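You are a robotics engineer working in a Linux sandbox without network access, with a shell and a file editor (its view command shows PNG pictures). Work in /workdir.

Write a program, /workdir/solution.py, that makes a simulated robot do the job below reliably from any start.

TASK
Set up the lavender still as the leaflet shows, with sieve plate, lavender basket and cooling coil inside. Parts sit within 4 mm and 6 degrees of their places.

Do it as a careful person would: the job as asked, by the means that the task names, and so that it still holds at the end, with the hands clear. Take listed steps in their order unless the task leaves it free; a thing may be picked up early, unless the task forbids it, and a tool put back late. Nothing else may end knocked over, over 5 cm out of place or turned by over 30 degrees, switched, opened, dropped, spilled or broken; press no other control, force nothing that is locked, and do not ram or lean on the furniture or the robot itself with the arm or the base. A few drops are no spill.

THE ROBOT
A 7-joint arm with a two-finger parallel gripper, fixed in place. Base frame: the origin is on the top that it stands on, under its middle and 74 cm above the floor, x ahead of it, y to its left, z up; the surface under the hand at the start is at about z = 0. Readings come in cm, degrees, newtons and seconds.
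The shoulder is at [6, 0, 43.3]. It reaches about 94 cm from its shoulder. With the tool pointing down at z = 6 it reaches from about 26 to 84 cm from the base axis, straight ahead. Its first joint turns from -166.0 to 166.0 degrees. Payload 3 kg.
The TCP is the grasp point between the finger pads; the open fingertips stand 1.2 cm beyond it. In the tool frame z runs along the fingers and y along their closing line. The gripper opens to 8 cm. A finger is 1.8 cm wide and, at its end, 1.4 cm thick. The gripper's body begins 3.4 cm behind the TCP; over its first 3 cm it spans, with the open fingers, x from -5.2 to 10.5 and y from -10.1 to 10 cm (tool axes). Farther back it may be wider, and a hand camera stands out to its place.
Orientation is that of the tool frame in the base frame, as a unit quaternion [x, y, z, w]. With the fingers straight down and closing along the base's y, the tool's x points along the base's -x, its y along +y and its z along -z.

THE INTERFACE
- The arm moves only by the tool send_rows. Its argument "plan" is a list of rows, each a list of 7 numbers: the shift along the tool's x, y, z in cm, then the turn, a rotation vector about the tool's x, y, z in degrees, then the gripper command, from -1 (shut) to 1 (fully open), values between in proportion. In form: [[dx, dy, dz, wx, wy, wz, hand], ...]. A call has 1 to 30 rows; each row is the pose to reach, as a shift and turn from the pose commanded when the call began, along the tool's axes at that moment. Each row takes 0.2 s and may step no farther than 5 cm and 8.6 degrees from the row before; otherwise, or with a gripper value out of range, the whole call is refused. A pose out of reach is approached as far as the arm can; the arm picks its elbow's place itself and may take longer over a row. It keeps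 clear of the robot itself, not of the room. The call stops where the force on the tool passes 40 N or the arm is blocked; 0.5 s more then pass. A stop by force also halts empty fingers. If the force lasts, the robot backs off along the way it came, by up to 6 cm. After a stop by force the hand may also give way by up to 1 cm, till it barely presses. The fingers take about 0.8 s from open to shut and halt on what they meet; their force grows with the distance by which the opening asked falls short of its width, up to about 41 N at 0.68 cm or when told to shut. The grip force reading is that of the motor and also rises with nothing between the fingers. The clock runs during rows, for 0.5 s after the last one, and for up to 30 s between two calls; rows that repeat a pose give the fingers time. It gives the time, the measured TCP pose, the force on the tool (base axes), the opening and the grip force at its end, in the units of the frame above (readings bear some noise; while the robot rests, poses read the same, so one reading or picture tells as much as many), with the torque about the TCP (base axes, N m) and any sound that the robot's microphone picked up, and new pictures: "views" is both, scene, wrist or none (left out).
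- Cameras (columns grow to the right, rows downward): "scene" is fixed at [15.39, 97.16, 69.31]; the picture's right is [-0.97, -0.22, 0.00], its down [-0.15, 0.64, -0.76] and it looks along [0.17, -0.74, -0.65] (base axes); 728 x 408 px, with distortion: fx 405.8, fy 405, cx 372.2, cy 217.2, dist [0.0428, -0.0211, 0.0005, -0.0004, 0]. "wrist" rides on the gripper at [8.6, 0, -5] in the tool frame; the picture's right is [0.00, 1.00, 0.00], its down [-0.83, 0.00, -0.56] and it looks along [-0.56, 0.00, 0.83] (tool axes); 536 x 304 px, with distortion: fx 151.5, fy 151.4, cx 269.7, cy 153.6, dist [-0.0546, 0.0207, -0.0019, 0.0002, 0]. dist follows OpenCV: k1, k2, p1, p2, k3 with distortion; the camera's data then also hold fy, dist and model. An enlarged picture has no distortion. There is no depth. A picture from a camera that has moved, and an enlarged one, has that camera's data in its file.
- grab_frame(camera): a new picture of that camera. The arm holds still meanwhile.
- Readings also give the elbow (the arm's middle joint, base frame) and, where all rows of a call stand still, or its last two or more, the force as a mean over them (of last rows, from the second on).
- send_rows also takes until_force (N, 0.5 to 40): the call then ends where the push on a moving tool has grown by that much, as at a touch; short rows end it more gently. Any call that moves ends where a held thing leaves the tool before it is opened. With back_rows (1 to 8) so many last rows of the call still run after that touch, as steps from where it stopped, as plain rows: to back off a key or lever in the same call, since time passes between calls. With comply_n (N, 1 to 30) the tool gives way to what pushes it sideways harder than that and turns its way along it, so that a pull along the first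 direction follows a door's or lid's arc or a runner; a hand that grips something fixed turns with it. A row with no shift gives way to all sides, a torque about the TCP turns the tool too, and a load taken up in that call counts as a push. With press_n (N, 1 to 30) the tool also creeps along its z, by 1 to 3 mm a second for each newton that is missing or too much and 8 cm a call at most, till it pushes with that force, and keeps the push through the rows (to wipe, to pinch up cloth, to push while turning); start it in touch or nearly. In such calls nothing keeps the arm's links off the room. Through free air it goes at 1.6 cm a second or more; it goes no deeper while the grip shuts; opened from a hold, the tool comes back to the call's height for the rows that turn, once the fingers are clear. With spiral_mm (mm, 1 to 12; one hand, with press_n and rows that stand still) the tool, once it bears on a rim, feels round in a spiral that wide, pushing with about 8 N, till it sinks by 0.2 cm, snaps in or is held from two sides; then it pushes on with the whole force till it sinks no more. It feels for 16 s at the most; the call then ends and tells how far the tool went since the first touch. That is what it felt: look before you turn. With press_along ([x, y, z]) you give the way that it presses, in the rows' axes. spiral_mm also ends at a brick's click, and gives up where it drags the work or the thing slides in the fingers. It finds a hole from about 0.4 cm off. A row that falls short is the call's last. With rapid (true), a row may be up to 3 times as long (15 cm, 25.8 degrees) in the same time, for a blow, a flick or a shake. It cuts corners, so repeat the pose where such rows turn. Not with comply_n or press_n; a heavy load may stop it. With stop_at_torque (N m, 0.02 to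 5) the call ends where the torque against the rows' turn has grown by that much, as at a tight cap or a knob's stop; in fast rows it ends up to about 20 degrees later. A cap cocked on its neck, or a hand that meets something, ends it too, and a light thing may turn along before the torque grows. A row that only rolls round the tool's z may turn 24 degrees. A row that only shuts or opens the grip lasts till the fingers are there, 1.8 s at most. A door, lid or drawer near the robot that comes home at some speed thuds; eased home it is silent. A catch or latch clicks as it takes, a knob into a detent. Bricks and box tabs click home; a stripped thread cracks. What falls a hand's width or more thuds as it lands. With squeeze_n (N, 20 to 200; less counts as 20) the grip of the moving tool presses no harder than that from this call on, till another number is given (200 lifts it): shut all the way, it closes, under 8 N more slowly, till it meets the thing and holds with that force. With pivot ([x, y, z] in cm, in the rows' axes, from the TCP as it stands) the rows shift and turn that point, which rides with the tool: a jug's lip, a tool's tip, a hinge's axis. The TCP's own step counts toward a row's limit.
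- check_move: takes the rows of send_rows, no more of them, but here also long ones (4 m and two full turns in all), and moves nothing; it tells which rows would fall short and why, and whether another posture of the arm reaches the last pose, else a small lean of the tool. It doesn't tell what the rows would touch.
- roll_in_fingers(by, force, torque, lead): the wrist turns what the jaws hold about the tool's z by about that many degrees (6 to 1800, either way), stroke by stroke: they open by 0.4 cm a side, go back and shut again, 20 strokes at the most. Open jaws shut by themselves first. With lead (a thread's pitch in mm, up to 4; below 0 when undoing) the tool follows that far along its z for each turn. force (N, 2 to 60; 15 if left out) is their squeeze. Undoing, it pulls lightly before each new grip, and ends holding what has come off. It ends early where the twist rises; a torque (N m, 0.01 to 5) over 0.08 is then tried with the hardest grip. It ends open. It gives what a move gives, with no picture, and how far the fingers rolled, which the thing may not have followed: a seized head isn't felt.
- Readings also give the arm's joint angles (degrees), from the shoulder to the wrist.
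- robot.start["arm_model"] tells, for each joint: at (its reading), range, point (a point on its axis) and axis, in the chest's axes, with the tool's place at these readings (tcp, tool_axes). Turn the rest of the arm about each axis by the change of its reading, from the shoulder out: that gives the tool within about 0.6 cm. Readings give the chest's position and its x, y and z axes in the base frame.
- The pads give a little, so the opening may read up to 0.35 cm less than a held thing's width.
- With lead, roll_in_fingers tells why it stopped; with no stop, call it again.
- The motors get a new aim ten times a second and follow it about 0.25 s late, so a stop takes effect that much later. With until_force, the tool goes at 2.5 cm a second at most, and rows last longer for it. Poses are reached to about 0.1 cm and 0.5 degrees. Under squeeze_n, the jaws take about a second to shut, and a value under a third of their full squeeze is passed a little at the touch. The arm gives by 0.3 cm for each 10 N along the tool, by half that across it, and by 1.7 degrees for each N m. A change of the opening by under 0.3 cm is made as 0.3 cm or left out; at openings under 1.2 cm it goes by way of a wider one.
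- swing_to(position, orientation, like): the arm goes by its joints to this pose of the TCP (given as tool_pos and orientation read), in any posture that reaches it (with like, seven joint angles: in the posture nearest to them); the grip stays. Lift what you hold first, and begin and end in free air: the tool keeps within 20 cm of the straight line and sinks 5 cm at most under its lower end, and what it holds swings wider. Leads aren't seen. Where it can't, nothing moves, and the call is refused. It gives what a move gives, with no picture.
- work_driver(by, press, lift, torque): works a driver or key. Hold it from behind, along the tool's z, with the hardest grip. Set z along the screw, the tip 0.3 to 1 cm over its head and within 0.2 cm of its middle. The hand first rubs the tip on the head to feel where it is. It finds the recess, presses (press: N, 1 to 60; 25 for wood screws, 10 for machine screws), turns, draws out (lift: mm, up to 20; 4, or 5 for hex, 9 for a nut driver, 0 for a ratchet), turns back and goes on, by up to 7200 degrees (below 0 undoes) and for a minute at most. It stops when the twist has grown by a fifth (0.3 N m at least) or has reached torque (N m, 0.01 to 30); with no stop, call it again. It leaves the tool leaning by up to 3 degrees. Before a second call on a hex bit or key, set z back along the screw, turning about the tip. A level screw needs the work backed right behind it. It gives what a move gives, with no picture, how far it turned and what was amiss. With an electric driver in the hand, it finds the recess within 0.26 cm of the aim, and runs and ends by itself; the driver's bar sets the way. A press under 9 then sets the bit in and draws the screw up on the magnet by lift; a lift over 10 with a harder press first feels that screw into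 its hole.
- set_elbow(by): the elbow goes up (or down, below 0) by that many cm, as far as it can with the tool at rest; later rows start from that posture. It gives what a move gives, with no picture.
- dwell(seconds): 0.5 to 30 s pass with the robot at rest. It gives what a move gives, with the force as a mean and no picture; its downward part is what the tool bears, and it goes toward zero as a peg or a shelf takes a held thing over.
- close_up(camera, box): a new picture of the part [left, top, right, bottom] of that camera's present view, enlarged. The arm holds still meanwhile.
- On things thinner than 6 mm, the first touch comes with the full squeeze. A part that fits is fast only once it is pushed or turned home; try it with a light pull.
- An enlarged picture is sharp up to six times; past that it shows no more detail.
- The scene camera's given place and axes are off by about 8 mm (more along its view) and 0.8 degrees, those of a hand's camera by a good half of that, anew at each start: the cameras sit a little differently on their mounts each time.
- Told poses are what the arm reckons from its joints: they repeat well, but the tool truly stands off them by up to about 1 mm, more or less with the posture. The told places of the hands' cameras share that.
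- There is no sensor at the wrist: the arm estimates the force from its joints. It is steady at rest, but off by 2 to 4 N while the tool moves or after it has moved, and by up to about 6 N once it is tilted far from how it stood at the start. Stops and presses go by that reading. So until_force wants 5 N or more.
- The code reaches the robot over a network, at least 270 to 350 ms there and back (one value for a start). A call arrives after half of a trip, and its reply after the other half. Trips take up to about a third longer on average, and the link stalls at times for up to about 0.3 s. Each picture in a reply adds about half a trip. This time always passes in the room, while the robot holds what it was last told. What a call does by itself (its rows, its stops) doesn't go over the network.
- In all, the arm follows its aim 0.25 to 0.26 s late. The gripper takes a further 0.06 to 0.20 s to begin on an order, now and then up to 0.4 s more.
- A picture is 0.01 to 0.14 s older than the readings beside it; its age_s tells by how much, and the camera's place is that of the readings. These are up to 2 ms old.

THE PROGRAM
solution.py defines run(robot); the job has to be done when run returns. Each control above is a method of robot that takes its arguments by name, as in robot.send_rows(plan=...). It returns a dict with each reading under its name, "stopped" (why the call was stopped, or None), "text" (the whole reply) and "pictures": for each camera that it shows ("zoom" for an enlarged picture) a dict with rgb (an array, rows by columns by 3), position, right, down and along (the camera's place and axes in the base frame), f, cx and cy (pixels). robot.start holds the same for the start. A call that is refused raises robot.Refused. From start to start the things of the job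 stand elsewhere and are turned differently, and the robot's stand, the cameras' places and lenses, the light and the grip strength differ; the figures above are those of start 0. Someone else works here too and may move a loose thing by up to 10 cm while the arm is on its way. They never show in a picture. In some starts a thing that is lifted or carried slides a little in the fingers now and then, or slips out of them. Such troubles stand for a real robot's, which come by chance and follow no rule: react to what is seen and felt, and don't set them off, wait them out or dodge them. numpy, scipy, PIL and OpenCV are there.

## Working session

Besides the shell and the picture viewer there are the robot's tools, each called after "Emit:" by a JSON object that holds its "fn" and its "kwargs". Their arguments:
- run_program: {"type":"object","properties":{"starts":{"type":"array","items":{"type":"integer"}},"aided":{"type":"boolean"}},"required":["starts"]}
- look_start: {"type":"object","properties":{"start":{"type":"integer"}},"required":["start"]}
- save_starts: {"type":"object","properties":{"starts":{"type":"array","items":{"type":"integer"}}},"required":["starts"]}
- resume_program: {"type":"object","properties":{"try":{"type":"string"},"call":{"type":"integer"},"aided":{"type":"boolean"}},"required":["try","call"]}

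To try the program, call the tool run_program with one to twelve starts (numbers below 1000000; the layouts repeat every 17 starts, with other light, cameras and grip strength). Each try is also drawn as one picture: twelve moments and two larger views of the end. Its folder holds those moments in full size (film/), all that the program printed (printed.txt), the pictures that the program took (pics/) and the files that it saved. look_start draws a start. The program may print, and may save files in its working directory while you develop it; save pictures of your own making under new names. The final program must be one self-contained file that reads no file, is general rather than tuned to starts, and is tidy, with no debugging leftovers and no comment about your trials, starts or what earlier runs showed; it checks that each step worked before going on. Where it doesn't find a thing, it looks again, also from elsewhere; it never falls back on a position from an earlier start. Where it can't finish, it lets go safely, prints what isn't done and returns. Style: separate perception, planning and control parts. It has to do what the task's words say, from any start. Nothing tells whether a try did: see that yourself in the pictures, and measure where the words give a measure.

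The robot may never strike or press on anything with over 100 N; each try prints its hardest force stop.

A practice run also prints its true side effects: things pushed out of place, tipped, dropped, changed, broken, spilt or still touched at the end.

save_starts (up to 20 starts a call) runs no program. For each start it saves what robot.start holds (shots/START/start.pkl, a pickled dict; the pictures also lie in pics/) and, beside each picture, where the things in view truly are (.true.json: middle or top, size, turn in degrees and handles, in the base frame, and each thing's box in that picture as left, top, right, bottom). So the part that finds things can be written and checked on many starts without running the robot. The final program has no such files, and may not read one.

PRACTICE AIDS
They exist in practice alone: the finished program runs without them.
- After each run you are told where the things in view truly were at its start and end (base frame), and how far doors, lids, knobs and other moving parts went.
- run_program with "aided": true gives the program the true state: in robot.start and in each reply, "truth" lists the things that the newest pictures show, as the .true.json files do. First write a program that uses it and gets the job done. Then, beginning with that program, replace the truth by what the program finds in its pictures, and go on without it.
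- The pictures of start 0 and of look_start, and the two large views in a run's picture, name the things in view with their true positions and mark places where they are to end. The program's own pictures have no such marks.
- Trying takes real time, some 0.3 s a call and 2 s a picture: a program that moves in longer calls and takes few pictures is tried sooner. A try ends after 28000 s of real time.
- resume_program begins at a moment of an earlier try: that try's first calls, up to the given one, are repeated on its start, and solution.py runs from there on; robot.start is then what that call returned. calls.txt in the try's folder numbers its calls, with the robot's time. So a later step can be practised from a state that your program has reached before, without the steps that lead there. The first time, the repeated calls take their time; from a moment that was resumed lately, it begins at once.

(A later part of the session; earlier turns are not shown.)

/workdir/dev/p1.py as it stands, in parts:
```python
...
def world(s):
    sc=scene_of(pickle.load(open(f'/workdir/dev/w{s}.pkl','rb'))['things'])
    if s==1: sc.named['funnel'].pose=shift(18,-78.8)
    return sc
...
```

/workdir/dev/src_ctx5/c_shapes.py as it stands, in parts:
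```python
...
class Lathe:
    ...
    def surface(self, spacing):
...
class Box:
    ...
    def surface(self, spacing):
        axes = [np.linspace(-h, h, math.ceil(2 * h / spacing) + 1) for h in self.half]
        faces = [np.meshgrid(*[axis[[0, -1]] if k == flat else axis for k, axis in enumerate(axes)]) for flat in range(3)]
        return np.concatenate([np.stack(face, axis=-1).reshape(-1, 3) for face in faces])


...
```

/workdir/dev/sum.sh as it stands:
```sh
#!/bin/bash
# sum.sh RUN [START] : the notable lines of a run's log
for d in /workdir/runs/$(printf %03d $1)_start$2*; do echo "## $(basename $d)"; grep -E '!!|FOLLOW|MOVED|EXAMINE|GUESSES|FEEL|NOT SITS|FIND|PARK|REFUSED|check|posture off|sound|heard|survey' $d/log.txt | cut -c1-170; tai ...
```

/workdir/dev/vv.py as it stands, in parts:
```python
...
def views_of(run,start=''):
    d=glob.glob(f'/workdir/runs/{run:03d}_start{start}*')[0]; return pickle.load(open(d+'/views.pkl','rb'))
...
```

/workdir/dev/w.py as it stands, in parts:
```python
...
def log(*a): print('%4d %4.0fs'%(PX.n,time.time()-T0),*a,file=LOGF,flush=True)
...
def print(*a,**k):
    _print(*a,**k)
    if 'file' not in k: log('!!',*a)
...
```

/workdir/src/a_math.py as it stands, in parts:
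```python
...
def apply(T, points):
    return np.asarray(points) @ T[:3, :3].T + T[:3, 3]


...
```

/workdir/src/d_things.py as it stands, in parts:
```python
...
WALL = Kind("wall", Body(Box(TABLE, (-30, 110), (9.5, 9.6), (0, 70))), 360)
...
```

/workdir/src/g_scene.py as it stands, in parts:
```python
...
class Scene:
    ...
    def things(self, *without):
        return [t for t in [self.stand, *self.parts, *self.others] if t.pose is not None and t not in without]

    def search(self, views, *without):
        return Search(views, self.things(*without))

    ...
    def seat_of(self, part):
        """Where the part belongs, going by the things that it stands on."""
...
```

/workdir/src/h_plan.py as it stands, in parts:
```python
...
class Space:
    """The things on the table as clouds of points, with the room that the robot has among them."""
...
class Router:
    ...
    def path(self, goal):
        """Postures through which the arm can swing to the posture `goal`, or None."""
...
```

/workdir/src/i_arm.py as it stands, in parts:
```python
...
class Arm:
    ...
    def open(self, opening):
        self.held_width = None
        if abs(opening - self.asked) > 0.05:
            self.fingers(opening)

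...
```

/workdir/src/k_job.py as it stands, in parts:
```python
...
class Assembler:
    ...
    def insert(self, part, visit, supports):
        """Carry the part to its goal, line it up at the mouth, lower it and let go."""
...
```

Emit:
{"fn": "run_program", "kwargs": {"starts": [1,2,5,6], "aided": true}}

```text
start 1: the program ran to its end; ended at 973 s after 567 calls; force stops 0; side effects: none; picture: runs/022_start1/film.png
truly, at the start (base frame, cm): still stand middle [25.3, -31.0, 6.7], turned -94.0 degrees; spirit burner middle [21.1, -6.5, 2.3], turned -1.0 degrees; large ring middle [36.3, -4.6, 0.5], turned 176.0 degrees; boiler middle [47.1, -27.7, 3.9], turned 164.0 degrees; short column middle [35.1, 13.6, 3.8], turned 19.0 degrees; lavender basket middle [21.6, 11.8, 3.6], turned -129.0 degrees; onion dome middle [45.0, 7.0, 3.5], turned -177.0 degrees; funnel middle [18.0, -78.8, 1.8], turned -74.0 degrees; small ring middle [27.9, -60.7, 0.5], turned -90.0 degrees; tall cooler middle [17.2, -67.5, 5.0], turned -126.0 degrees; cooling coil middle [54.2, -44.0, 2.3], turned 168.0 degrees; swan neck middle [46.3, -63.9, 5.7], turned -76.0 degrees; thermometer middle [42.0, -45.9, 1.4], turned -128.0 degrees; oil phial middle [66.5, -32.0, 4.0], turned -84.0 degrees; oil phial middle [64.5, -44.0, 4.0], turned -70.0 degrees; oil phial middle [67.5, -37.5, 4.0], turned -104.0 degrees
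truly, at the end (base frame, cm): still stand middle [25.3, -31.0, 6.7], turned -94.0 degrees; large ring middle [25.4, -24.6, 8.5], turned 146.0 degrees; boiler middle [25.9, -24.0, 12.0], turned 129.0 degrees; short column middle [25.9, -24.0, 18.6], turned -64.0 degrees; onion dome middle [25.9, -23.9, 24.8], turned 119.0 degrees; small ring middle [25.4, -40.0, 12.5], turned -94.0 degrees; tall cooler middle [24.8, -39.9, 17.1], turned -110.0 degrees; cooling coil middle [24.8, -39.9, 17.5], turned -147.0 degrees; swan neck middle [25.4, -31.9, 28.2], turned -94.0 degrees; thermometer middle [25.9, -23.9, 33.1], turned -93.0 degrees
funnel: there is no way to take it as it seems to lie
cooling coil: the part has left the fingers
cooling coil: it is not clearly seen in its seat
The still is set up.

start 2: the program ran to its end; ended at 729 s after 426 calls; force stops 0; side effects: none; picture: runs/022_start2/film.png
truly, at the start (base frame, cm): still stand middle [26.4, 23.7, 6.7], turned -92.0 degrees; spirit burner middle [2.9, 28.0, 2.3], turned 158.0 degrees; large ring middle [30.8, 52.9, 0.5], turned 106.0 degrees; boiler middle [50.2, 20.5, 3.9], turned -116.0 degrees; sieve plate middle [17.7, 63.4, 1.2], turned -79.0 degrees; short column middle [35.5, 65.7, 3.8], turned -37.0 degrees; lavender basket middle [43.2, 40.6, 3.6], turned 58.0 degrees; onion dome middle [6.1, 63.5, 3.5], turned -104.0 degrees; funnel middle [29.8, -18.2, 1.4], turned 114.0 degrees; small ring middle [19.9, -2.7, 0.5], turned -90.0 degrees; tall cooler middle [33.0, -28.8, 5.0], turned 170.0 degrees; cooling coil middle [44.7, 5.8, 2.3], turned -47.0 degrees; swan neck middle [42.0, -12.0, 5.7], turned -90.0 degrees; parts board middle [38.5, -12.0, 2.9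], turned -90.0 degrees; lavender plant middle [63.7, -15.5, 15.9], turned -90.0 degrees; oil phial middle [64.5, 6.0, 4.0], turned -70.0 degrees
truly, at the end (base frame, cm): still stand middle [26.4, 23.7, 6.7], turned -92.0 degrees; spirit burner middle [26.7, 30.8, 4.5], turned 120.0 degrees; large ring middle [26.2, 30.2, 8.5], turned 148.0 degrees; boiler middle [26.6, 30.7, 12.0], turned -88.0 degrees; short column middle [26.6, 30.8, 18.6], turned -49.0 degrees; onion dome middle [26.6, 30.8, 24.8], turned -135.0 degrees; blue flask middle [26.0, 14.7, 4.8], turned 164.0 degrees; funnel middle [30.8, -13.1, 1.4], turned -136.0 degrees; small ring middle [19.9, -2.7, 0.5], turned -90.0 degrees; tall cooler middle [33.0, -28.8, 5.0], turned 170.0 degrees; cooling coil middle [44.7, 5.8, 2.3], turned -47.0 degrees; swan neck middle [42.0, -12.0, 5.7], turned -90.0 degrees; thermometer middle [15.2, -22.1, 1.4], turned -63.0 degrees; parts board middle [38.5, -12.0, 2.9], turned -90.0 degrees; lavender plant middle [63.7, -15.5, 15.9], turned -90.0 degrees; lavender plant middle [63.1, -34.9, 15.9], turned -90.0 degrees
spirit burner: the part has left the fingers
blue flask: a swing was refused: it found no way there; nothing moved
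funnel: the part has left the fingers
funnel: there is no way to take it as it seems to lie
funnel: there is no way to take it as it seems to lie
funnel: there is no way to take it as it seems to lie
funnel: there is no way to take it as it seems to lie
funnel: there is no way to take it as it seems to lie
funnel: there is no way to take it as it seems to lie
funnel: there is no way to take it as it seems to lie
funnel: there is no way to take it as it seems to lie
funnel: there is no way to take it as it seems to lie
Stopped: the funnel is not to be seen.
Not in place: funnel, small ring, tall cooler, cooling coil, swan neck, thermometer.

start 5: the program ran to its end; ended at 714 s after 471 calls; force stops 0; side effects: none; picture: runs/022_start5/film.png
truly, at the start (base frame, cm): still stand middle [33.6, -8.6, 6.7], turned -131.0 degrees; spirit burner middle [74.6, 13.6, 2.3], turned -84.0 degrees; large ring middle [51.4, -19.2, 0.5], turned 138.0 degrees; boiler middle [56.5, 7.5, 3.9], turned -114.0 degrees; sieve plate middle [36.0, 15.4, 1.2], turned -39.0 degrees; short column middle [66.5, 22.5, 3.8], turned -58.0 degrees; lavender basket middle [40.2, 32.0, 3.6], turned -28.0 degrees; onion dome middle [59.8, 34.2, 3.5], turned 25.0 degrees; funnel middle [39.7, -26.5, 1.8], turned 101.0 degrees; small ring middle [13.1, -22.6, 0.5], turned -127.0 degrees; tall cooler middle [-3.0, -42.7, 5.0], turned 131.0 degrees; cooling coil middle [21.2, -28.3, 7.0], turned -135.0 degrees; swan neck middle [21.2, -38.2, 5.7], turned -135.0 degrees; leaflet middle [79.5, -5.2, 13.3], turned -134.0 degrees; oil phial middle [59.8, -34.3, 4.0], turned -129.0 degrees; oil phial middle [56.6, -38.9, 4.0], turned -149.0 degrees
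truly, at the end (base frame, cm): still stand middle [33.6, -8.6, 6.7], turned -131.0 degrees; spirit burner middle [38.2, -3.4, 4.5], turned -125.0 degrees; large ring middle [38.8, -3.8, 8.5], turned -132.0 degrees; boiler middle [38.2, -3.4, 12.0], turned 115.0 degrees; short column middle [38.3, -3.4, 18.6], turned -91.0 degrees; onion dome middle [38.3, -3.4, 24.8], turned -17.0 degrees; blue flask middle [27.7, -15.3, 4.8], turned -81.0 degrees; funnel middle [27.7, -15.3, 7.8], turned 109.0 degrees; small ring middle [27.8, -14.6, 12.5], turned -11.0 degrees; tall cooler middle [27.7, -15.2, 17.1], turned -140.0 degrees; cooling coil middle [27.7, -15.3, 17.5], turned -112.0 degrees; swan neck middle [33.0, -9.3, 28.2], turned -132.0 degrees; thermometer middle [38.3, -3.4, 33.1], turned -132.0 degrees
The still is set up.

start 6: the program ran to its end; ended at 341 s after 218 calls; force stops 0; side effects: none; picture: runs/022_start6/film.png
truly, at the start (base frame, cm): still stand middle [26.3, 7.7, 6.7], turned -88.0 degrees; spirit burner middle [3.7, 31.7, 2.3], turned -6.0 degrees; large ring middle [22.2, 34.4, 0.5], turned 4.0 degrees; boiler middle [40.6, 33.7, 3.9], turned 167.0 degrees; sieve plate middle [34.2, 44.2, 1.2], turned 6.0 degrees; short column middle [34.6, 60.7, 3.8], turned 77.0 degrees; lavender basket middle [21.1, 47.9, 3.6], turned 75.0 degrees; onion dome middle [20.5, 61.4, 3.5], turned -135.0 degrees; blue flask middle [15.5, -14.5, 2.6], turned -69.0 degrees; funnel middle [49.7, -10.2, 1.8], turned 27.0 degrees; small ring middle [25.7, -21.4, 0.5], turned -86.0 degrees; tall cooler middle [14.4, -27.9, 5.0], turned -65.0 degrees; cooling coil middle [47.5, 12.4, 2.3], turned -46.0 degrees; swan neck middle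 [42.1, -26.7, 5.7], turned -89.0 degrees; thermometer middle [48.7, -29.8, 1.4], turned 155.0 degrees; oil phial middle [64.5, -4.0, 4.0], turned -70.0 degrees
truly, at the end (base frame, cm): still stand middle [26.3, 7.7, 6.7], turned -88.0 degrees; spirit burner middle [26.2, 14.7, 4.5], turned -65.0 degrees; large ring middle [25.8, 15.3, 8.5], turned 32.0 degrees; boiler middle [26.0, 14.7, 12.0], turned 109.0 degrees; short column middle [26.0, 14.7, 18.6], turned 19.0 degrees; lavender basket middle [32.6, 38.4, 3.6], turned 73.0 degrees; onion dome middle [20.5, 61.4, 3.5], turned -135.0 degrees; blue flask middle [15.5, -14.5, 2.6], turned -69.0 degrees; cooling coil middle [47.5, 12.4, 2.3], turned -46.0 degrees; leaflet middle [59.8, 45.5, 13.3], turned -93.0 degrees; oil phial middle [66.5, 8.0, 4.0], turned -84.0 degrees
lavender basket: the part has left the fingers
 lost and not self.scout.find(part):
                    ~~~~~~~~~~~~~~~^^^^^^
  File "solution.py", line 2229, in g
    t=time.time(); r=f(self,*a,**k)
                     ~^^^^^^^^^^^^^
  File "solution.py", line 1924, in find
    if self.verify(part, [part.pose]):
       ~~~~~~~~~~~^^^^^^^^^^^^^^^^^^^
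  File "solution.py", line 1944, in verify
    if self.scene.examine(self.views_round(part, (23, 23, 23), 5.0), part):
       ~~~~~~~~~~~~~~~~~~^^^^^^^^^^^^^^^^^^^^^^^^^^^^^^^^^^^^^^^^^^^^^^^^^
  File "solution.py", line 2229, in g
    t=time.time(); r=f(self,*a,**k)
                     ~^^^^^^^^^^^^^
  File "solution.py", line 1313, in examine
    points = [part.middle] + [apply(rest.pose, kind.body.middle)] * (rest.score > FAINT)
                             ~~~~~~~~~~~~~~~~~~~~~~~~~~~~~~~~~~~~~^~~~~~~~~~~~~~~~~~~~~~
TypeError: can't multiply sequence by non-int of type 'numpy.bool'
```

```bash
cd /workdir && dev/sum.sh 22 | cut -c1-150 | awk '!/there is no way|FIND funnel/ || c++<4'
```

```text
## 022_start1
  41  140s   posture off [ 7.34 -0.07 -7.28  0.14  0.16 -0.07 -0.1 ]
  42  142s survey mount [-0.1  -0.03 -0.49] [-0.17  0.63  0.48] missing []
 286  430s   GUESSES funnel 14.0 [('0.54', [-34.0, -14.0, 1.0]), ('0.45', [-55.0, -18.0, 1.0]), ('0.43', [-34.0, -30.0, 1.0])] 2s
 286  430s   MOVED funnel from [-45.   -29.56   2.  ] to [-34.4  -14.26   1.45]
 286  430s   FOLLOW funnel True [-34.4  -14.26   1.45] err[-52.4   64.54  -0.35] tilt 62.1/0 2s
 290  438s   GUESSES funnel 14.0 [('0.65', [-24.0, 3.0, 2.0]), ('0.46', [-31.0, -26.0, 1.0]), ('0.41', [-48.0, -26.0, 1.0])] 2s
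 290  438s   MOVED funnel from [-34.4  -14.26   1.45] to [-24.11   2.64   2.  ]
 290  438s   FOLLOW funnel True [-24.11   2.64   2.  ] err[-42.11  81.44   0.2 ] tilt 89.9/0 2s
 290  440s !! funnel: there is no way to take it as it seems to lie
 290  440s  FIND funnel
 290  440s   EXAMINE funnel False 0 views best 0 [-24.11   2.64   2.  ] err[-42.11  81.44   0.2 ] tilt 89.9/0 0s
 290  440s   GUESSES funnel 25.0 [('0.00', [40.0, -67.0, 2.0])] 0s
 320  529s   GUESSES funnel 88.0 [('0.58', [18.0, -79.0, 2.0]), ('0.42', [17.0, 34.0, 2.0]), ('0.35', [46.0, -74.0, 4.0])] 65s
 335  553s   EXAMINE funnel True 3 views best 83 [ 17.85 -78.98   1.8 ] err[-0.15 -0.18  0.  ] tilt 0.0/0 1s
 433  662s !! cooling coil: the part has left the fingers
 434  663s  FIND cooling coil
 443  671s   EXAMINE cooling coil True 3 views best 65 [ 55.39 -42.36   2.16] err[-0.11 -0.16 -0.04] tilt 85.2/85 1s
 479  751s   NOT SITS [0, 0, 0] err[-0.05 -0.08  0.1 ] tilt 0.2/1 rel [-0.02 -0.03  0.11]
 479  751s !! cooling coil: it is not clearly seen in its seat
 479  751s  FIND cooling coil
 489  761s   EXAMINE cooling coil True 3 views best 77 [ 24.72 -40.16  17.49] err[-0.08 -0.26 -0.01] tilt 0.0/1 0s
 493  765s   MOVED parts board from [ 42.99 -65.69   2.9 ] to [ 42.66 -64.63   2.9 ]
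 519  853s   FEEL [ 25.3  -30.98  30.96]
 534  876s   MOVED parts board from [ 42.66 -64.63   2.9 ] to [ 42.74 -65.01   2.9 ]
 567  923s !! The still is set up.
 567  923s !
## 022_start2
  33  130s   posture off [ 10.6   -0.24 -10.72   0.2   -0.69  -0.2    0.6 ]
  41  138s   posture off [ 6.77  0.04 -6.71  0.13  0.42 -0.26 -0.4 ]
  42  140s survey mount [0.22 0.09 0.42] [-0.39  0.22  0.24] missing []
  54  150s !! spirit burner: the part has left the fingers
  56  152s  FIND spirit burner
  58  154s    heard: thud
  62  159s   EXAMINE spirit burner True 2 views best 75 [ 1.06 32.01  2.25] err[ 0.06 -0.19 -0.05] tilt 0.0/0 1s
 270  372s REFUSED swing_to it found no way there; nothing moved
 272  373s REFUSED swing_to it found no way there; nothing moved
 274  374s REFUSED swing_to it found no way there; nothing moved
 274  374s !! blue flask: a swing was refused: it found no way there; nothing moved
 289  397s  PARK blue flask c0.3 [ 12.67 -38.99   0.  ] tilt 40 [ -84.   38.    2.  123.    5.   58. -176.]
 319  436s REFUSED swing_to it found no way there; nothing moved
 322  442s   posture off [  6.52  -0.56  -9.12   2.1    9.1    0.12 -11.8 ]
 341  469s   MOVED tall cooler from [ 33.13 -28.79   5.  ] to [ 32.92 -29.2    5.  ]
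 350  477s !! funnel: the part has left the fingers
 352  480s  FIND funnel
 361  489s   EXAMINE funnel True 3 views best 70 [ 30.78 -13.21   1.45] err[-0.02 -0.11  0.05] tilt 64.1/64 1s
 361  491s !! funnel: there is no way to take it as it seems to lie
 368  498s   posture off [-6.28  0.11  6.02  0.05 -1.4  -0.24  1.  ]
 369  500s   EXAMINE funnel True 3 views best 65 [ 30.75 -13.19   1.47] err[-0.05 -0.09  0.07] tilt 64.0/64 1s
 373  506s   posture off [ 7.31 -0.04 -7.09 -0.03  1.41  0.03 -1.  ]
 376  510s   posture off [-6.24  0.1   5.94 -0.   -1.56 -0.21  1.2 ]
 377  511s   EXAMINE funnel True 3 views best 67 [ 30.74 -13.2    1.46] err[-0.06 -0.1   0.06] tilt 64.2/64 1s
 381  518s   posture off [ 9.68  0.03 -9.35  0.07  1.51 -0.33 -1.1 ]
 385  522s   EXAMINE funnel True 3 views best 64 [ 30.76 -13.18   1.44] err[-0.04 -0.08  0.04] tilt 64.1/64 1s
 386  526s   posture off [ 6.97 -0.13 -6.65  0.16  0.76 -0.46 -0.8 ]
 389  530s   posture off [ 9.32  0.18 -8.92 -0.11  1.51 -0.07 -0.8 ]
 393  534s   EXAMINE funnel True 3 views best 66 [ 30.74 -13.2    1.46] err[-0.06 -0.1   0.06] tilt 64.2/64 1s
 394  537s   posture off [ 7.22 -0.04 -6.82 -0.07  1.19 -0.06 -0.9 ]
 397  540s   posture off [ 10.7    0.14 -10.35  -0.03   1.22  -0.12  -0.9 ]
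 401  545s   EXAMINE funnel True 3 views best 66 [ 30.74 -13.18   1.43] err[-0.06 -0.08  0.03] tilt 64.1/64 1s
 402  549s   posture off [ 6.46 -0.25 -6.17  0.3   0.6  -0.46 -0.4 ]
 405  552s   posture off [ 8.66 -0.11 -8.42  0.02  1.22 -0.11 -1.  ]
 409  557s   EXAMINE funnel True 3 views best 65 [ 30.73 -13.21   1.45] err[-0.07 -0.11  0.05] tilt 64.1/64 1s
 410  561s   posture off [ 7.36 -0.12 -7.01  0.1   1.01 -0.4  -0.9 ]
 413  564s   posture off [ 9.73  0.12 -9.32  0.02  1.03 -0.15 -0.6 ]
 417  569s   EXAMINE funnel True 3 views best 65 [ 30.75 -13.2    1.47] err[-0.05 -0.1   0.07] tilt 64.1/64 1s
 418  572s   posture off [ 7.93 -0.11 -7.7   0.13  1.41 -0.54 -1.  ]
 421  575s   posture off [ 10.37   0.13 -10.09  -0.05   1.04   0.    -0.5 ]
 425  579s   EXAMINE funnel True 3 views best 65 [ 30.75 -13.19   1.47] err[-0.05 -0.09  0.07] tilt 64.0/64 1s
 426  583s !! Stopped: the funnel is not to be seen.
 426  583s !! Not in place: funnel, small ring, tall cooler, cooling coil, swan neck, thermometer.
 426  583s !
## 022_start5
  43   92s   posture off [ 8.13 -0.1  -8.32  0.09 -0.54 -0.03  0.  ]
  44   96s survey mount [-0.82 -0.14  0.39] [-0.16  0.21  0.28] missing []
  61  116s   posture off [-3.29 -0.29  1.99  0.95 -6.09 -1.01  4.6 ]
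 268  330s REFUSED swing_to it found no way there; nothing moved
 335  417s REFUSED swing_to it found no way there; nothing moved
 412  522s   MOVED thermometer from [ 26.64 -39.8    1.4 ] to [ 26.53 -39.87   1.4 ]
 471  592s !! The still is set up.
 471  592s !
## 022_start6
   9    7s   posture off [-6.   -0.01  5.9  -0.15  0.5   0.26 -0.3 ]
  43  100s survey mount [-0.37  0.07 -0.4 ] [ 0.22 -0.01 -0.27] missing []
 138  202s   GUESSES short column 14.0 [('0.14', [31.0, 56.0, 3.0]), ('0.13', [34.0, 60.0, 4.0]), ('0.05', [34.0, 56.0, 4.0])] 0s
 138  202s   FOLLOW short column False [34.34 60.46  3.75] err[-0.26 -0.24 -0.05] tilt 0.0/0 0s
 209  274s    heard: thud
 209  274s !! lavender basket: the part has left the fingers
 209  274s  FIND lavender basket
 218  282s !!  lost and not self.scout.find(part):
```

```bash
cd /workdir && for s in 1 2 6; do grep -B4 'left the fingers' runs/022_start$s/log.txt | cut -c1-190; echo; done
```

```text
 419  649s  plan cooling coil c5.0(1.4 1.5) grasp [ 0.    0.   13.86] w 2.15 tilts 28 60 open 4.15 3.3499999999999996 depth 0.0 11.6 1s
 424  653s     refit cooling coil s0.46 err[-0.09 -0.26 -0.06] tilt 86.2/86
 427  656s     refit cooling coil s0.44 err[-0.07 -0.25 -0.06] tilt 87.5/86
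 433  662s   stop send_rows stopped in row 9: the held thing left the tool; the commande [-0.8, -0.6, -0.9] [55.68, -37.53, 8.89]
 433  662s !! cooling coil: the part has left the fingers

  42  141s  plan spirit burner c3.1(0.6 0.6) grasp [0.   0.   2.87] w 5.0 tilts 15 15 open 7.0 6.2 depth 0.0 0.7 1s
  46  144s     refit spirit burner s0.74 err[ 0.04 -0.24 -0.05] tilt 0.0/0
  49  147s     refit spirit burner s0.68 err[ 0.05 -0.2  -0.05] tilt 0.0/0
  54  150s   stop send_rows stopped in row 4: the held thing left the tool; the commande [-0.6, -0.1, -0.9] [3.02, 27.79, 4.5]
  54  150s !! spirit burner: the part has left the fingers
--
 341  469s   MOVED tall cooler from [ 33.13 -28.79   5.  ] to [ 32.92 -29.2    5.  ]
 342  469s     refit funnel s0.63 err[-0.   -0.1   0.05] tilt 62.8/62
 345  472s     refit funnel s0.60 err[ 0.02 -0.04  0.06] tilt 62.5/62
 350  477s   stop send_rows stopped in row 6: the held thing left the tool; the commande [-0.4, 0.7, -3.1] [28.81, -19.85, 4.68]
 350  477s !! funnel: the part has left the fingers

 207  272s   held [53, 54, 53, 53] shift [-0. -0. -0.] [ 0. -0.  0.] err[-0.04 -0.03 -0.01] tilt 0.1/1  w1.10 F [-1.3 -0.4 -0.2]
 207  272s  insert lavender basket c2.7 [25.92 14.71 17.09] tilt 30 [ 29. -25.   3. 160.   7.  75.   6.]
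 209  274s   stop swing_to the held thing left the tool; the commanded pose is now the  [-2.6, 0.7, -1.3] [32.92, 32.02, 25.48]
 209  274s    heard: thud
 209  274s !! lavender basket: the part has left the fingers
```

```bash
cd /workdir && export OMP_NUM_THREADS=1 && sed -n '48,62p' runs/022_start2/calls.txt | tr '\n' ';'; echo; sed -n '/===== funnel/,/FIND funnel/p' runs/022_start2/log.txt | cut -c1-170; python3 dev/vv.py 22:2 burner,funnel 49 59 345 355 2>&1 | tail -3;  python3 - <<'E'
import sys; sys.path.insert(0,'/workdir/dev')
from vv import *
print([e['n'] for e in views_of(22,2) if 44<e['n']<70 or 340<e['n']<362])
E
```

```text
48 103.2 s send_rows;49 103.6 s close_up;50 105.0 s send_rows;51 105.3 s check_move;52 107.4 s send_rows;53 109.3 s send_rows;54 111.0 s send_rows;55 112.3 s send_rows;56 113.5 s send_rows;57 115.2 s swing_to;58 116.9 s send_rows;59 117.2 s close_up;60 120.7 s swing_to;61 123.9 s swing_to;62 124.2 s close_up;
 335  459s ===== funnel
 335  462s  plan funnel c11.2(6.2 1.2) grasp [0.   0.   3.96] w 4.0 tilts 13 16 open 5.0 5.2 depth 0.0 0.0 2s
 341  469s   MOVED tall cooler from [ 33.13 -28.79   5.  ] to [ 32.92 -29.2    5.  ]
 342  469s     refit funnel s0.63 err[-0.   -0.1   0.05] tilt 62.8/62
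 345  472s     refit funnel s0.60 err[ 0.02 -0.04  0.06] tilt 62.5/62
 350  477s   stop send_rows stopped in row 6: the held thing left the tool; the commande [-0.4, 0.7, -3.1] [28.81, -19.85, 4.68]
 350  477s !! funnel: the part has left the fingers
 352  480s  FIND funnel
    mont([draw(V[n],names) for n in ns],2 if len(ns)>1 else 1,'/workdir/v/a.png',1 if len(ns)<2 else 0.62,ns)
               ~^^^
KeyError: 355
[45, 46, 49, 59, 62, 66, 67, 341, 342, 345, 356, 358, 361]
```

```bash
cd /workdir && export OMP_NUM_THREADS=1 && python3 dev/vv.py 22:2 burner,funnel 49 59 345 361
```

```text
(no output)
```

View /workdir/v/a.png

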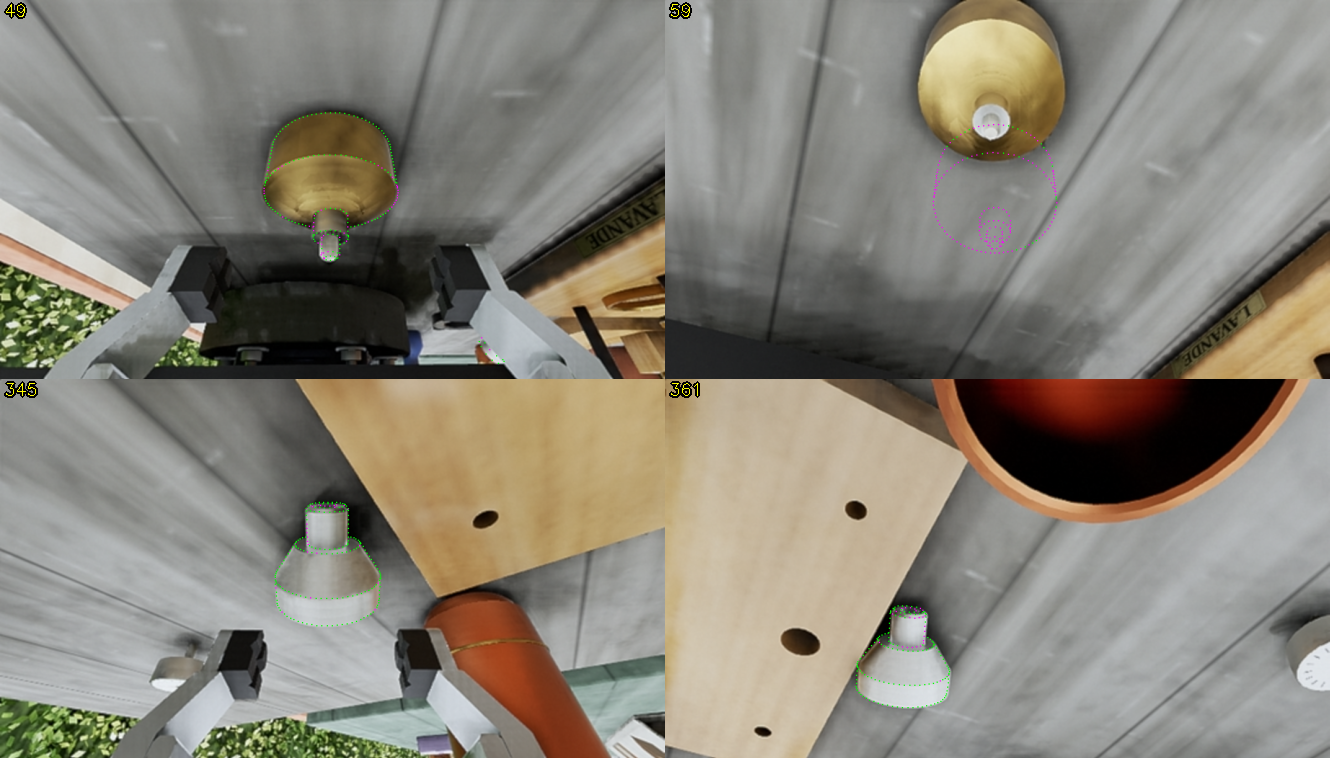

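```bash
cd /workdir && cat > dev/sl.py <<'E'
import re,glob,sys,numpy as np
for f in sorted(g for r in sys.argv[1:] for g in glob.glob('/workdir/runs/%03d_start*/log.txt'%int(r))):
    last=None; out=[]
    for l in open(f):
        if ' plan ' in l: name=' '.join(l.split()[3:5]); last=np.zeros(6); g=re.search(r'grasp \[(.*?)\] w (\S{1,4})\S* tilts (\S+) (\S+)',l); g='z%s w%s t%s,%s'%(g[1].split()[2],g[2],g[3],g[4])
        m=re.search(r'held \[(.*?)\] shift \[(.*?)\] \[(.*?)\]',l)
        if m:
            v=np.array((m[2]+' '+m[3]).split(),float); d=v-last; last=v
            if np.linalg.norm(d[:3])>.33 or np.abs(d[3:]).max()>7 and 'ring' not in name and 'thermo' not in name: out.append('  %s %s (%s) %s %s'%(l.split()[0],name[:12],g,d[:3].round(1),d[3:].round()))
        if 'left the fingers' in l: out.append('  %s %s (%s) OUT'%(l.split()[0],name[:12],g))
    print(f.split('/')[3]); print('\n'.join(out[:7]))
E
python3 dev/sl.py 17 18 19 20 21 22 | grep -v '^$'
```

```text
017_start10
  97 large ring (z1.38 w1.20 t0,0) [ 0.3  0.2 -0.2] [-2.  0.  2.]
  170 sieve plate (z2.14 w1.2 t8,8) [-0.2  0.1  0.4] [ 0. -1. -0.]
  176 sieve plate (z2.14 w1.2 t8,8) OUT
018_start4
  90 large ring (z1.38 w1.20 t0,0) [0.  0.1 0.3] [-0. -0.  1.]
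  152 sieve plate (z2.93 w1.2 t0,0) [-0.2  0.1  0.3] [-0.  0.  0.]
  220 lavender bas (z7.29 w1.2 t8,8) [-0.2  0.1  0.3] [-0. -0. -0.]
  306 blue flask (z4.64 w2.3 t8,8) [-0.2  0.  -0.3] [0. 0. 0.]
018_start7
019_start4
  150 sieve plate (z2.93 w1.2 t0,0) [-0.3  0.1  0.3] [-0.  0.  0.]
  328 funnel c5.6( (z3.64 w4.0 t8,8) [-0.2  0.1  0.3] [ 0. -0. -0.]
019_start7
  159 sieve plate (z2.73 w1.2 t22,22) [-0.3  0.   0.4] [ 0.  0. -0.]
  288 lavender bas (z7.43 w1.2 t22,22) [-0.2  0.   0.6] [ 0. -0.  0.]
  296 lavender bas (z7.43 w1.2 t22,22) [-0.  -0.  -1.3] [ 0. -2. -0.]
020_start4
  57 spirit burne (z4.38 w1.2 t0,0) [-0.2 -0.1  0.4] [0. 0. 0.]
  150 large ring (z1.38 w1.20 t0,0) [-0.1  0.1  0.3] [ 0.  0. -0.]
  182 boiler c0.3( (z7.18 w5.8 t0,0) [-0.2  0.   0.2] [-0. -0. -0.]
  278 lavender bas (z7.18 w1.2 t0,0) [-0.1  0.   0.4] [-0. -0.  0.]
  314 onion dome (z6.58 w2.15 t0,0) [-0.1  0.1  0.3] [-0. -0. -0.]
  352 blue flask (z4.64 w2.3 t8,8) [-0.2  0.   0.3] [-1.  4.  0.]
  382 funnel c5.6( (z3.64 w4.0 t8,8) [-0.2  0.1  0.4] [ 0. -0. -0.]
020_start7
  47 spirit burne (z4.38 w1.2 t0,0) [-0.2 -0.3  0.3] [0. 0. 0.]
  82 large ring (z1.38 w1.20 t0,0) [-0.3 -0.2  0.3] [-0.  0. -2.]
  117 boiler c2.7( (z7.37 w5.8 t15,15) [-0.1 -0.4  0.1] [-0. -0. -0.]
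  148 sieve plate (z2.73 w1.2 t22,22) [-0.  -0.4  0.2] [0. 0. 0.]
  180 sieve plate (z2.73 w1.2 t22,22) [ 0.1 -0.4  0. ] [0. 0. 0.]
  207 sieve plate (z2.73 w1.2 t22,22) OUT
  232 sieve plate (z2.73 w1.2 t21,22) [-0.1 -0.3  0.1] [0. 0. 0.]
021_start0
  558 cooling coil (z13.86 w2.15 t26,60) [ 2.3 -0.1 -0.3] [ -1. -16.  -1.]
  561 cooling coil (z13.86 w2.15 t26,60) [-0.3  0.  -1.4] [ 1. 26. -2.]
  625 swan neck (z8.33 w1.28 t22,22) [-0.4 -0.   0.1] [0. 0. 0.]
  647 swan neck (z8.33 w1.28 t22,22) [ 0.3 -0.1  0. ] [-0.  0.  0.]
  672 swan neck (z8.33 w1.28 t22,22) [-0.4  0.   0. ] [0. 0. 0.]
021_start10
  68 spirit burne (z4.38 w1.2 t0,0) OUT
021_start4
  90 large ring (z1.38 w1.20 t0,0) [0.4 0.1 0. ] [ 0. -0.  6.]
  235 lavender bas (z6.73 w1.2 t0,0) [ 0.5  0.1 -0.1] [ 0.  0. -0.]
021_start7
  407 tall cooler (z8.03 w5.72 t22,22) OUT
022_start1
  84 large ring (z1.38 w1.20 t0,0) [-0.4  0.  -0.1] [ 0.  0. -3.]
  273 blue flask (z5.84 w2.3 t8,8) [-0.2 -0.  -0.3] [ 0. -0.  0.]
  433 cooling coil (z13.86 w2.15 t28,60) OUT
022_start2
  54 spirit burne (z2.87 w5.0 t15,15) OUT
  350 funnel c11.2 (z3.96 w4.0 t13,16) OUT
022_start5
  89 large ring (z1.38 w1.20 t0,0) [-0.5 -0.   0. ] [ 0. -0. -5.]
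  219 lavender bas (z7.29 w1.2 t8,8) [ 0.4 -0.  -0.1] [0. 0. 0.]
022_start6
  92 large ring (z1.38 w1.20 t0,0) [-0.4  0.  -0. ] [-0. -0. -5.]
  209 lavender bas (z7.02 w1.2 t30,30) OUT
```

```bash
cd /workdir && export OMP_NUM_THREADS=1
cat dev/top.py; cat > dev/t.py <<'E'
from p1 import *
def top(sc,c,half=20,s=14,extra=()):
    im=np.full((2*half*s,2*half*s,3),255,np.uint8)
    P=np.concatenate([np.c_[apply(t.pose,t.kind.bulk.surface(.25)),np.full(len(t.kind.bulk.surface(.25)),t.name=='cooling coil')] for t in sc.things() if t.kind not in(WALL,) and np.linalg.norm(t.middle-c)<50]+[np.c_[Space.PLINTH_POINTS,0*Space.PLINTH_POINTS[:,0]]])
    for x,y,z,k in P[np.argsort(P[:,2])]:
        col=(0,0,220) if k else tuple(int(v) for v in cv2.applyColorMap(np.uint8([[min(z*18,255)]]),cv2.COLORMAP_VIRIDIS)[0,0])
        cv2.circle(im,(int((c[1]-y+half)*s),int((c[0]-x+half)*s)),2,col,-1)
    return im
ims=[]
for s in (3,12):
    sc=world(s)
    for p in sc.parts[:11]: p.pose=sc.seat_of(p)
    ims.append(top(sc,sc.named['cooling coil'].middle)); print(s,sc.named['cooling coil'].middle)
cv2.imwrite('/workdir/v/a.png',np.hstack(ims))
E
python3 dev/t.py
```

```text
from p1 import *
def top(sc,c,R=28,s=8):
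    im=np.full((2*R*s,2*R*s,3),255,np.uint8)
    px=lambda P:np.stack([(c[1]-P[...,1]+R)*s,(c[0]-P[...,0]+R)*s],-1).astype(np.int32)
    for t in sorted(sc.things(),key=lambda t:t.kind.bulk.bounds[1][2]):
        for sh in t.kind.bulk.shapes:
            P=apply(t.pose@sh.at,sh.corners); cv2.polylines(im,[cv2.convexHull(px(P))],True,(0,0,255) if 'coil' in t.name else (90,90,90),1)
        cv2.putText(im,t.name.split()[-1],tuple(map(int,px(t.middle))),0,.4,(255,0,0),1)
    cv2.line(im,tuple(map(int,px(np.array(c)))),tuple(map(int,px(np.array(c)*.85))),(0,160,0),1)
    return im
if __name__=='__main__':
    ims=[]
    for s in map(int,sys.argv[1:]):
        sc=world(s); c=sc.named['cooling coil'].middle; print(s,c); ims.append(top(sc,c))
    mont(ims,3,'/workdir/v/a.png',1,sys.argv[1:])
3 [52.2  -8.4   2.21]
12 [49.37 -0.5   2.22]
```

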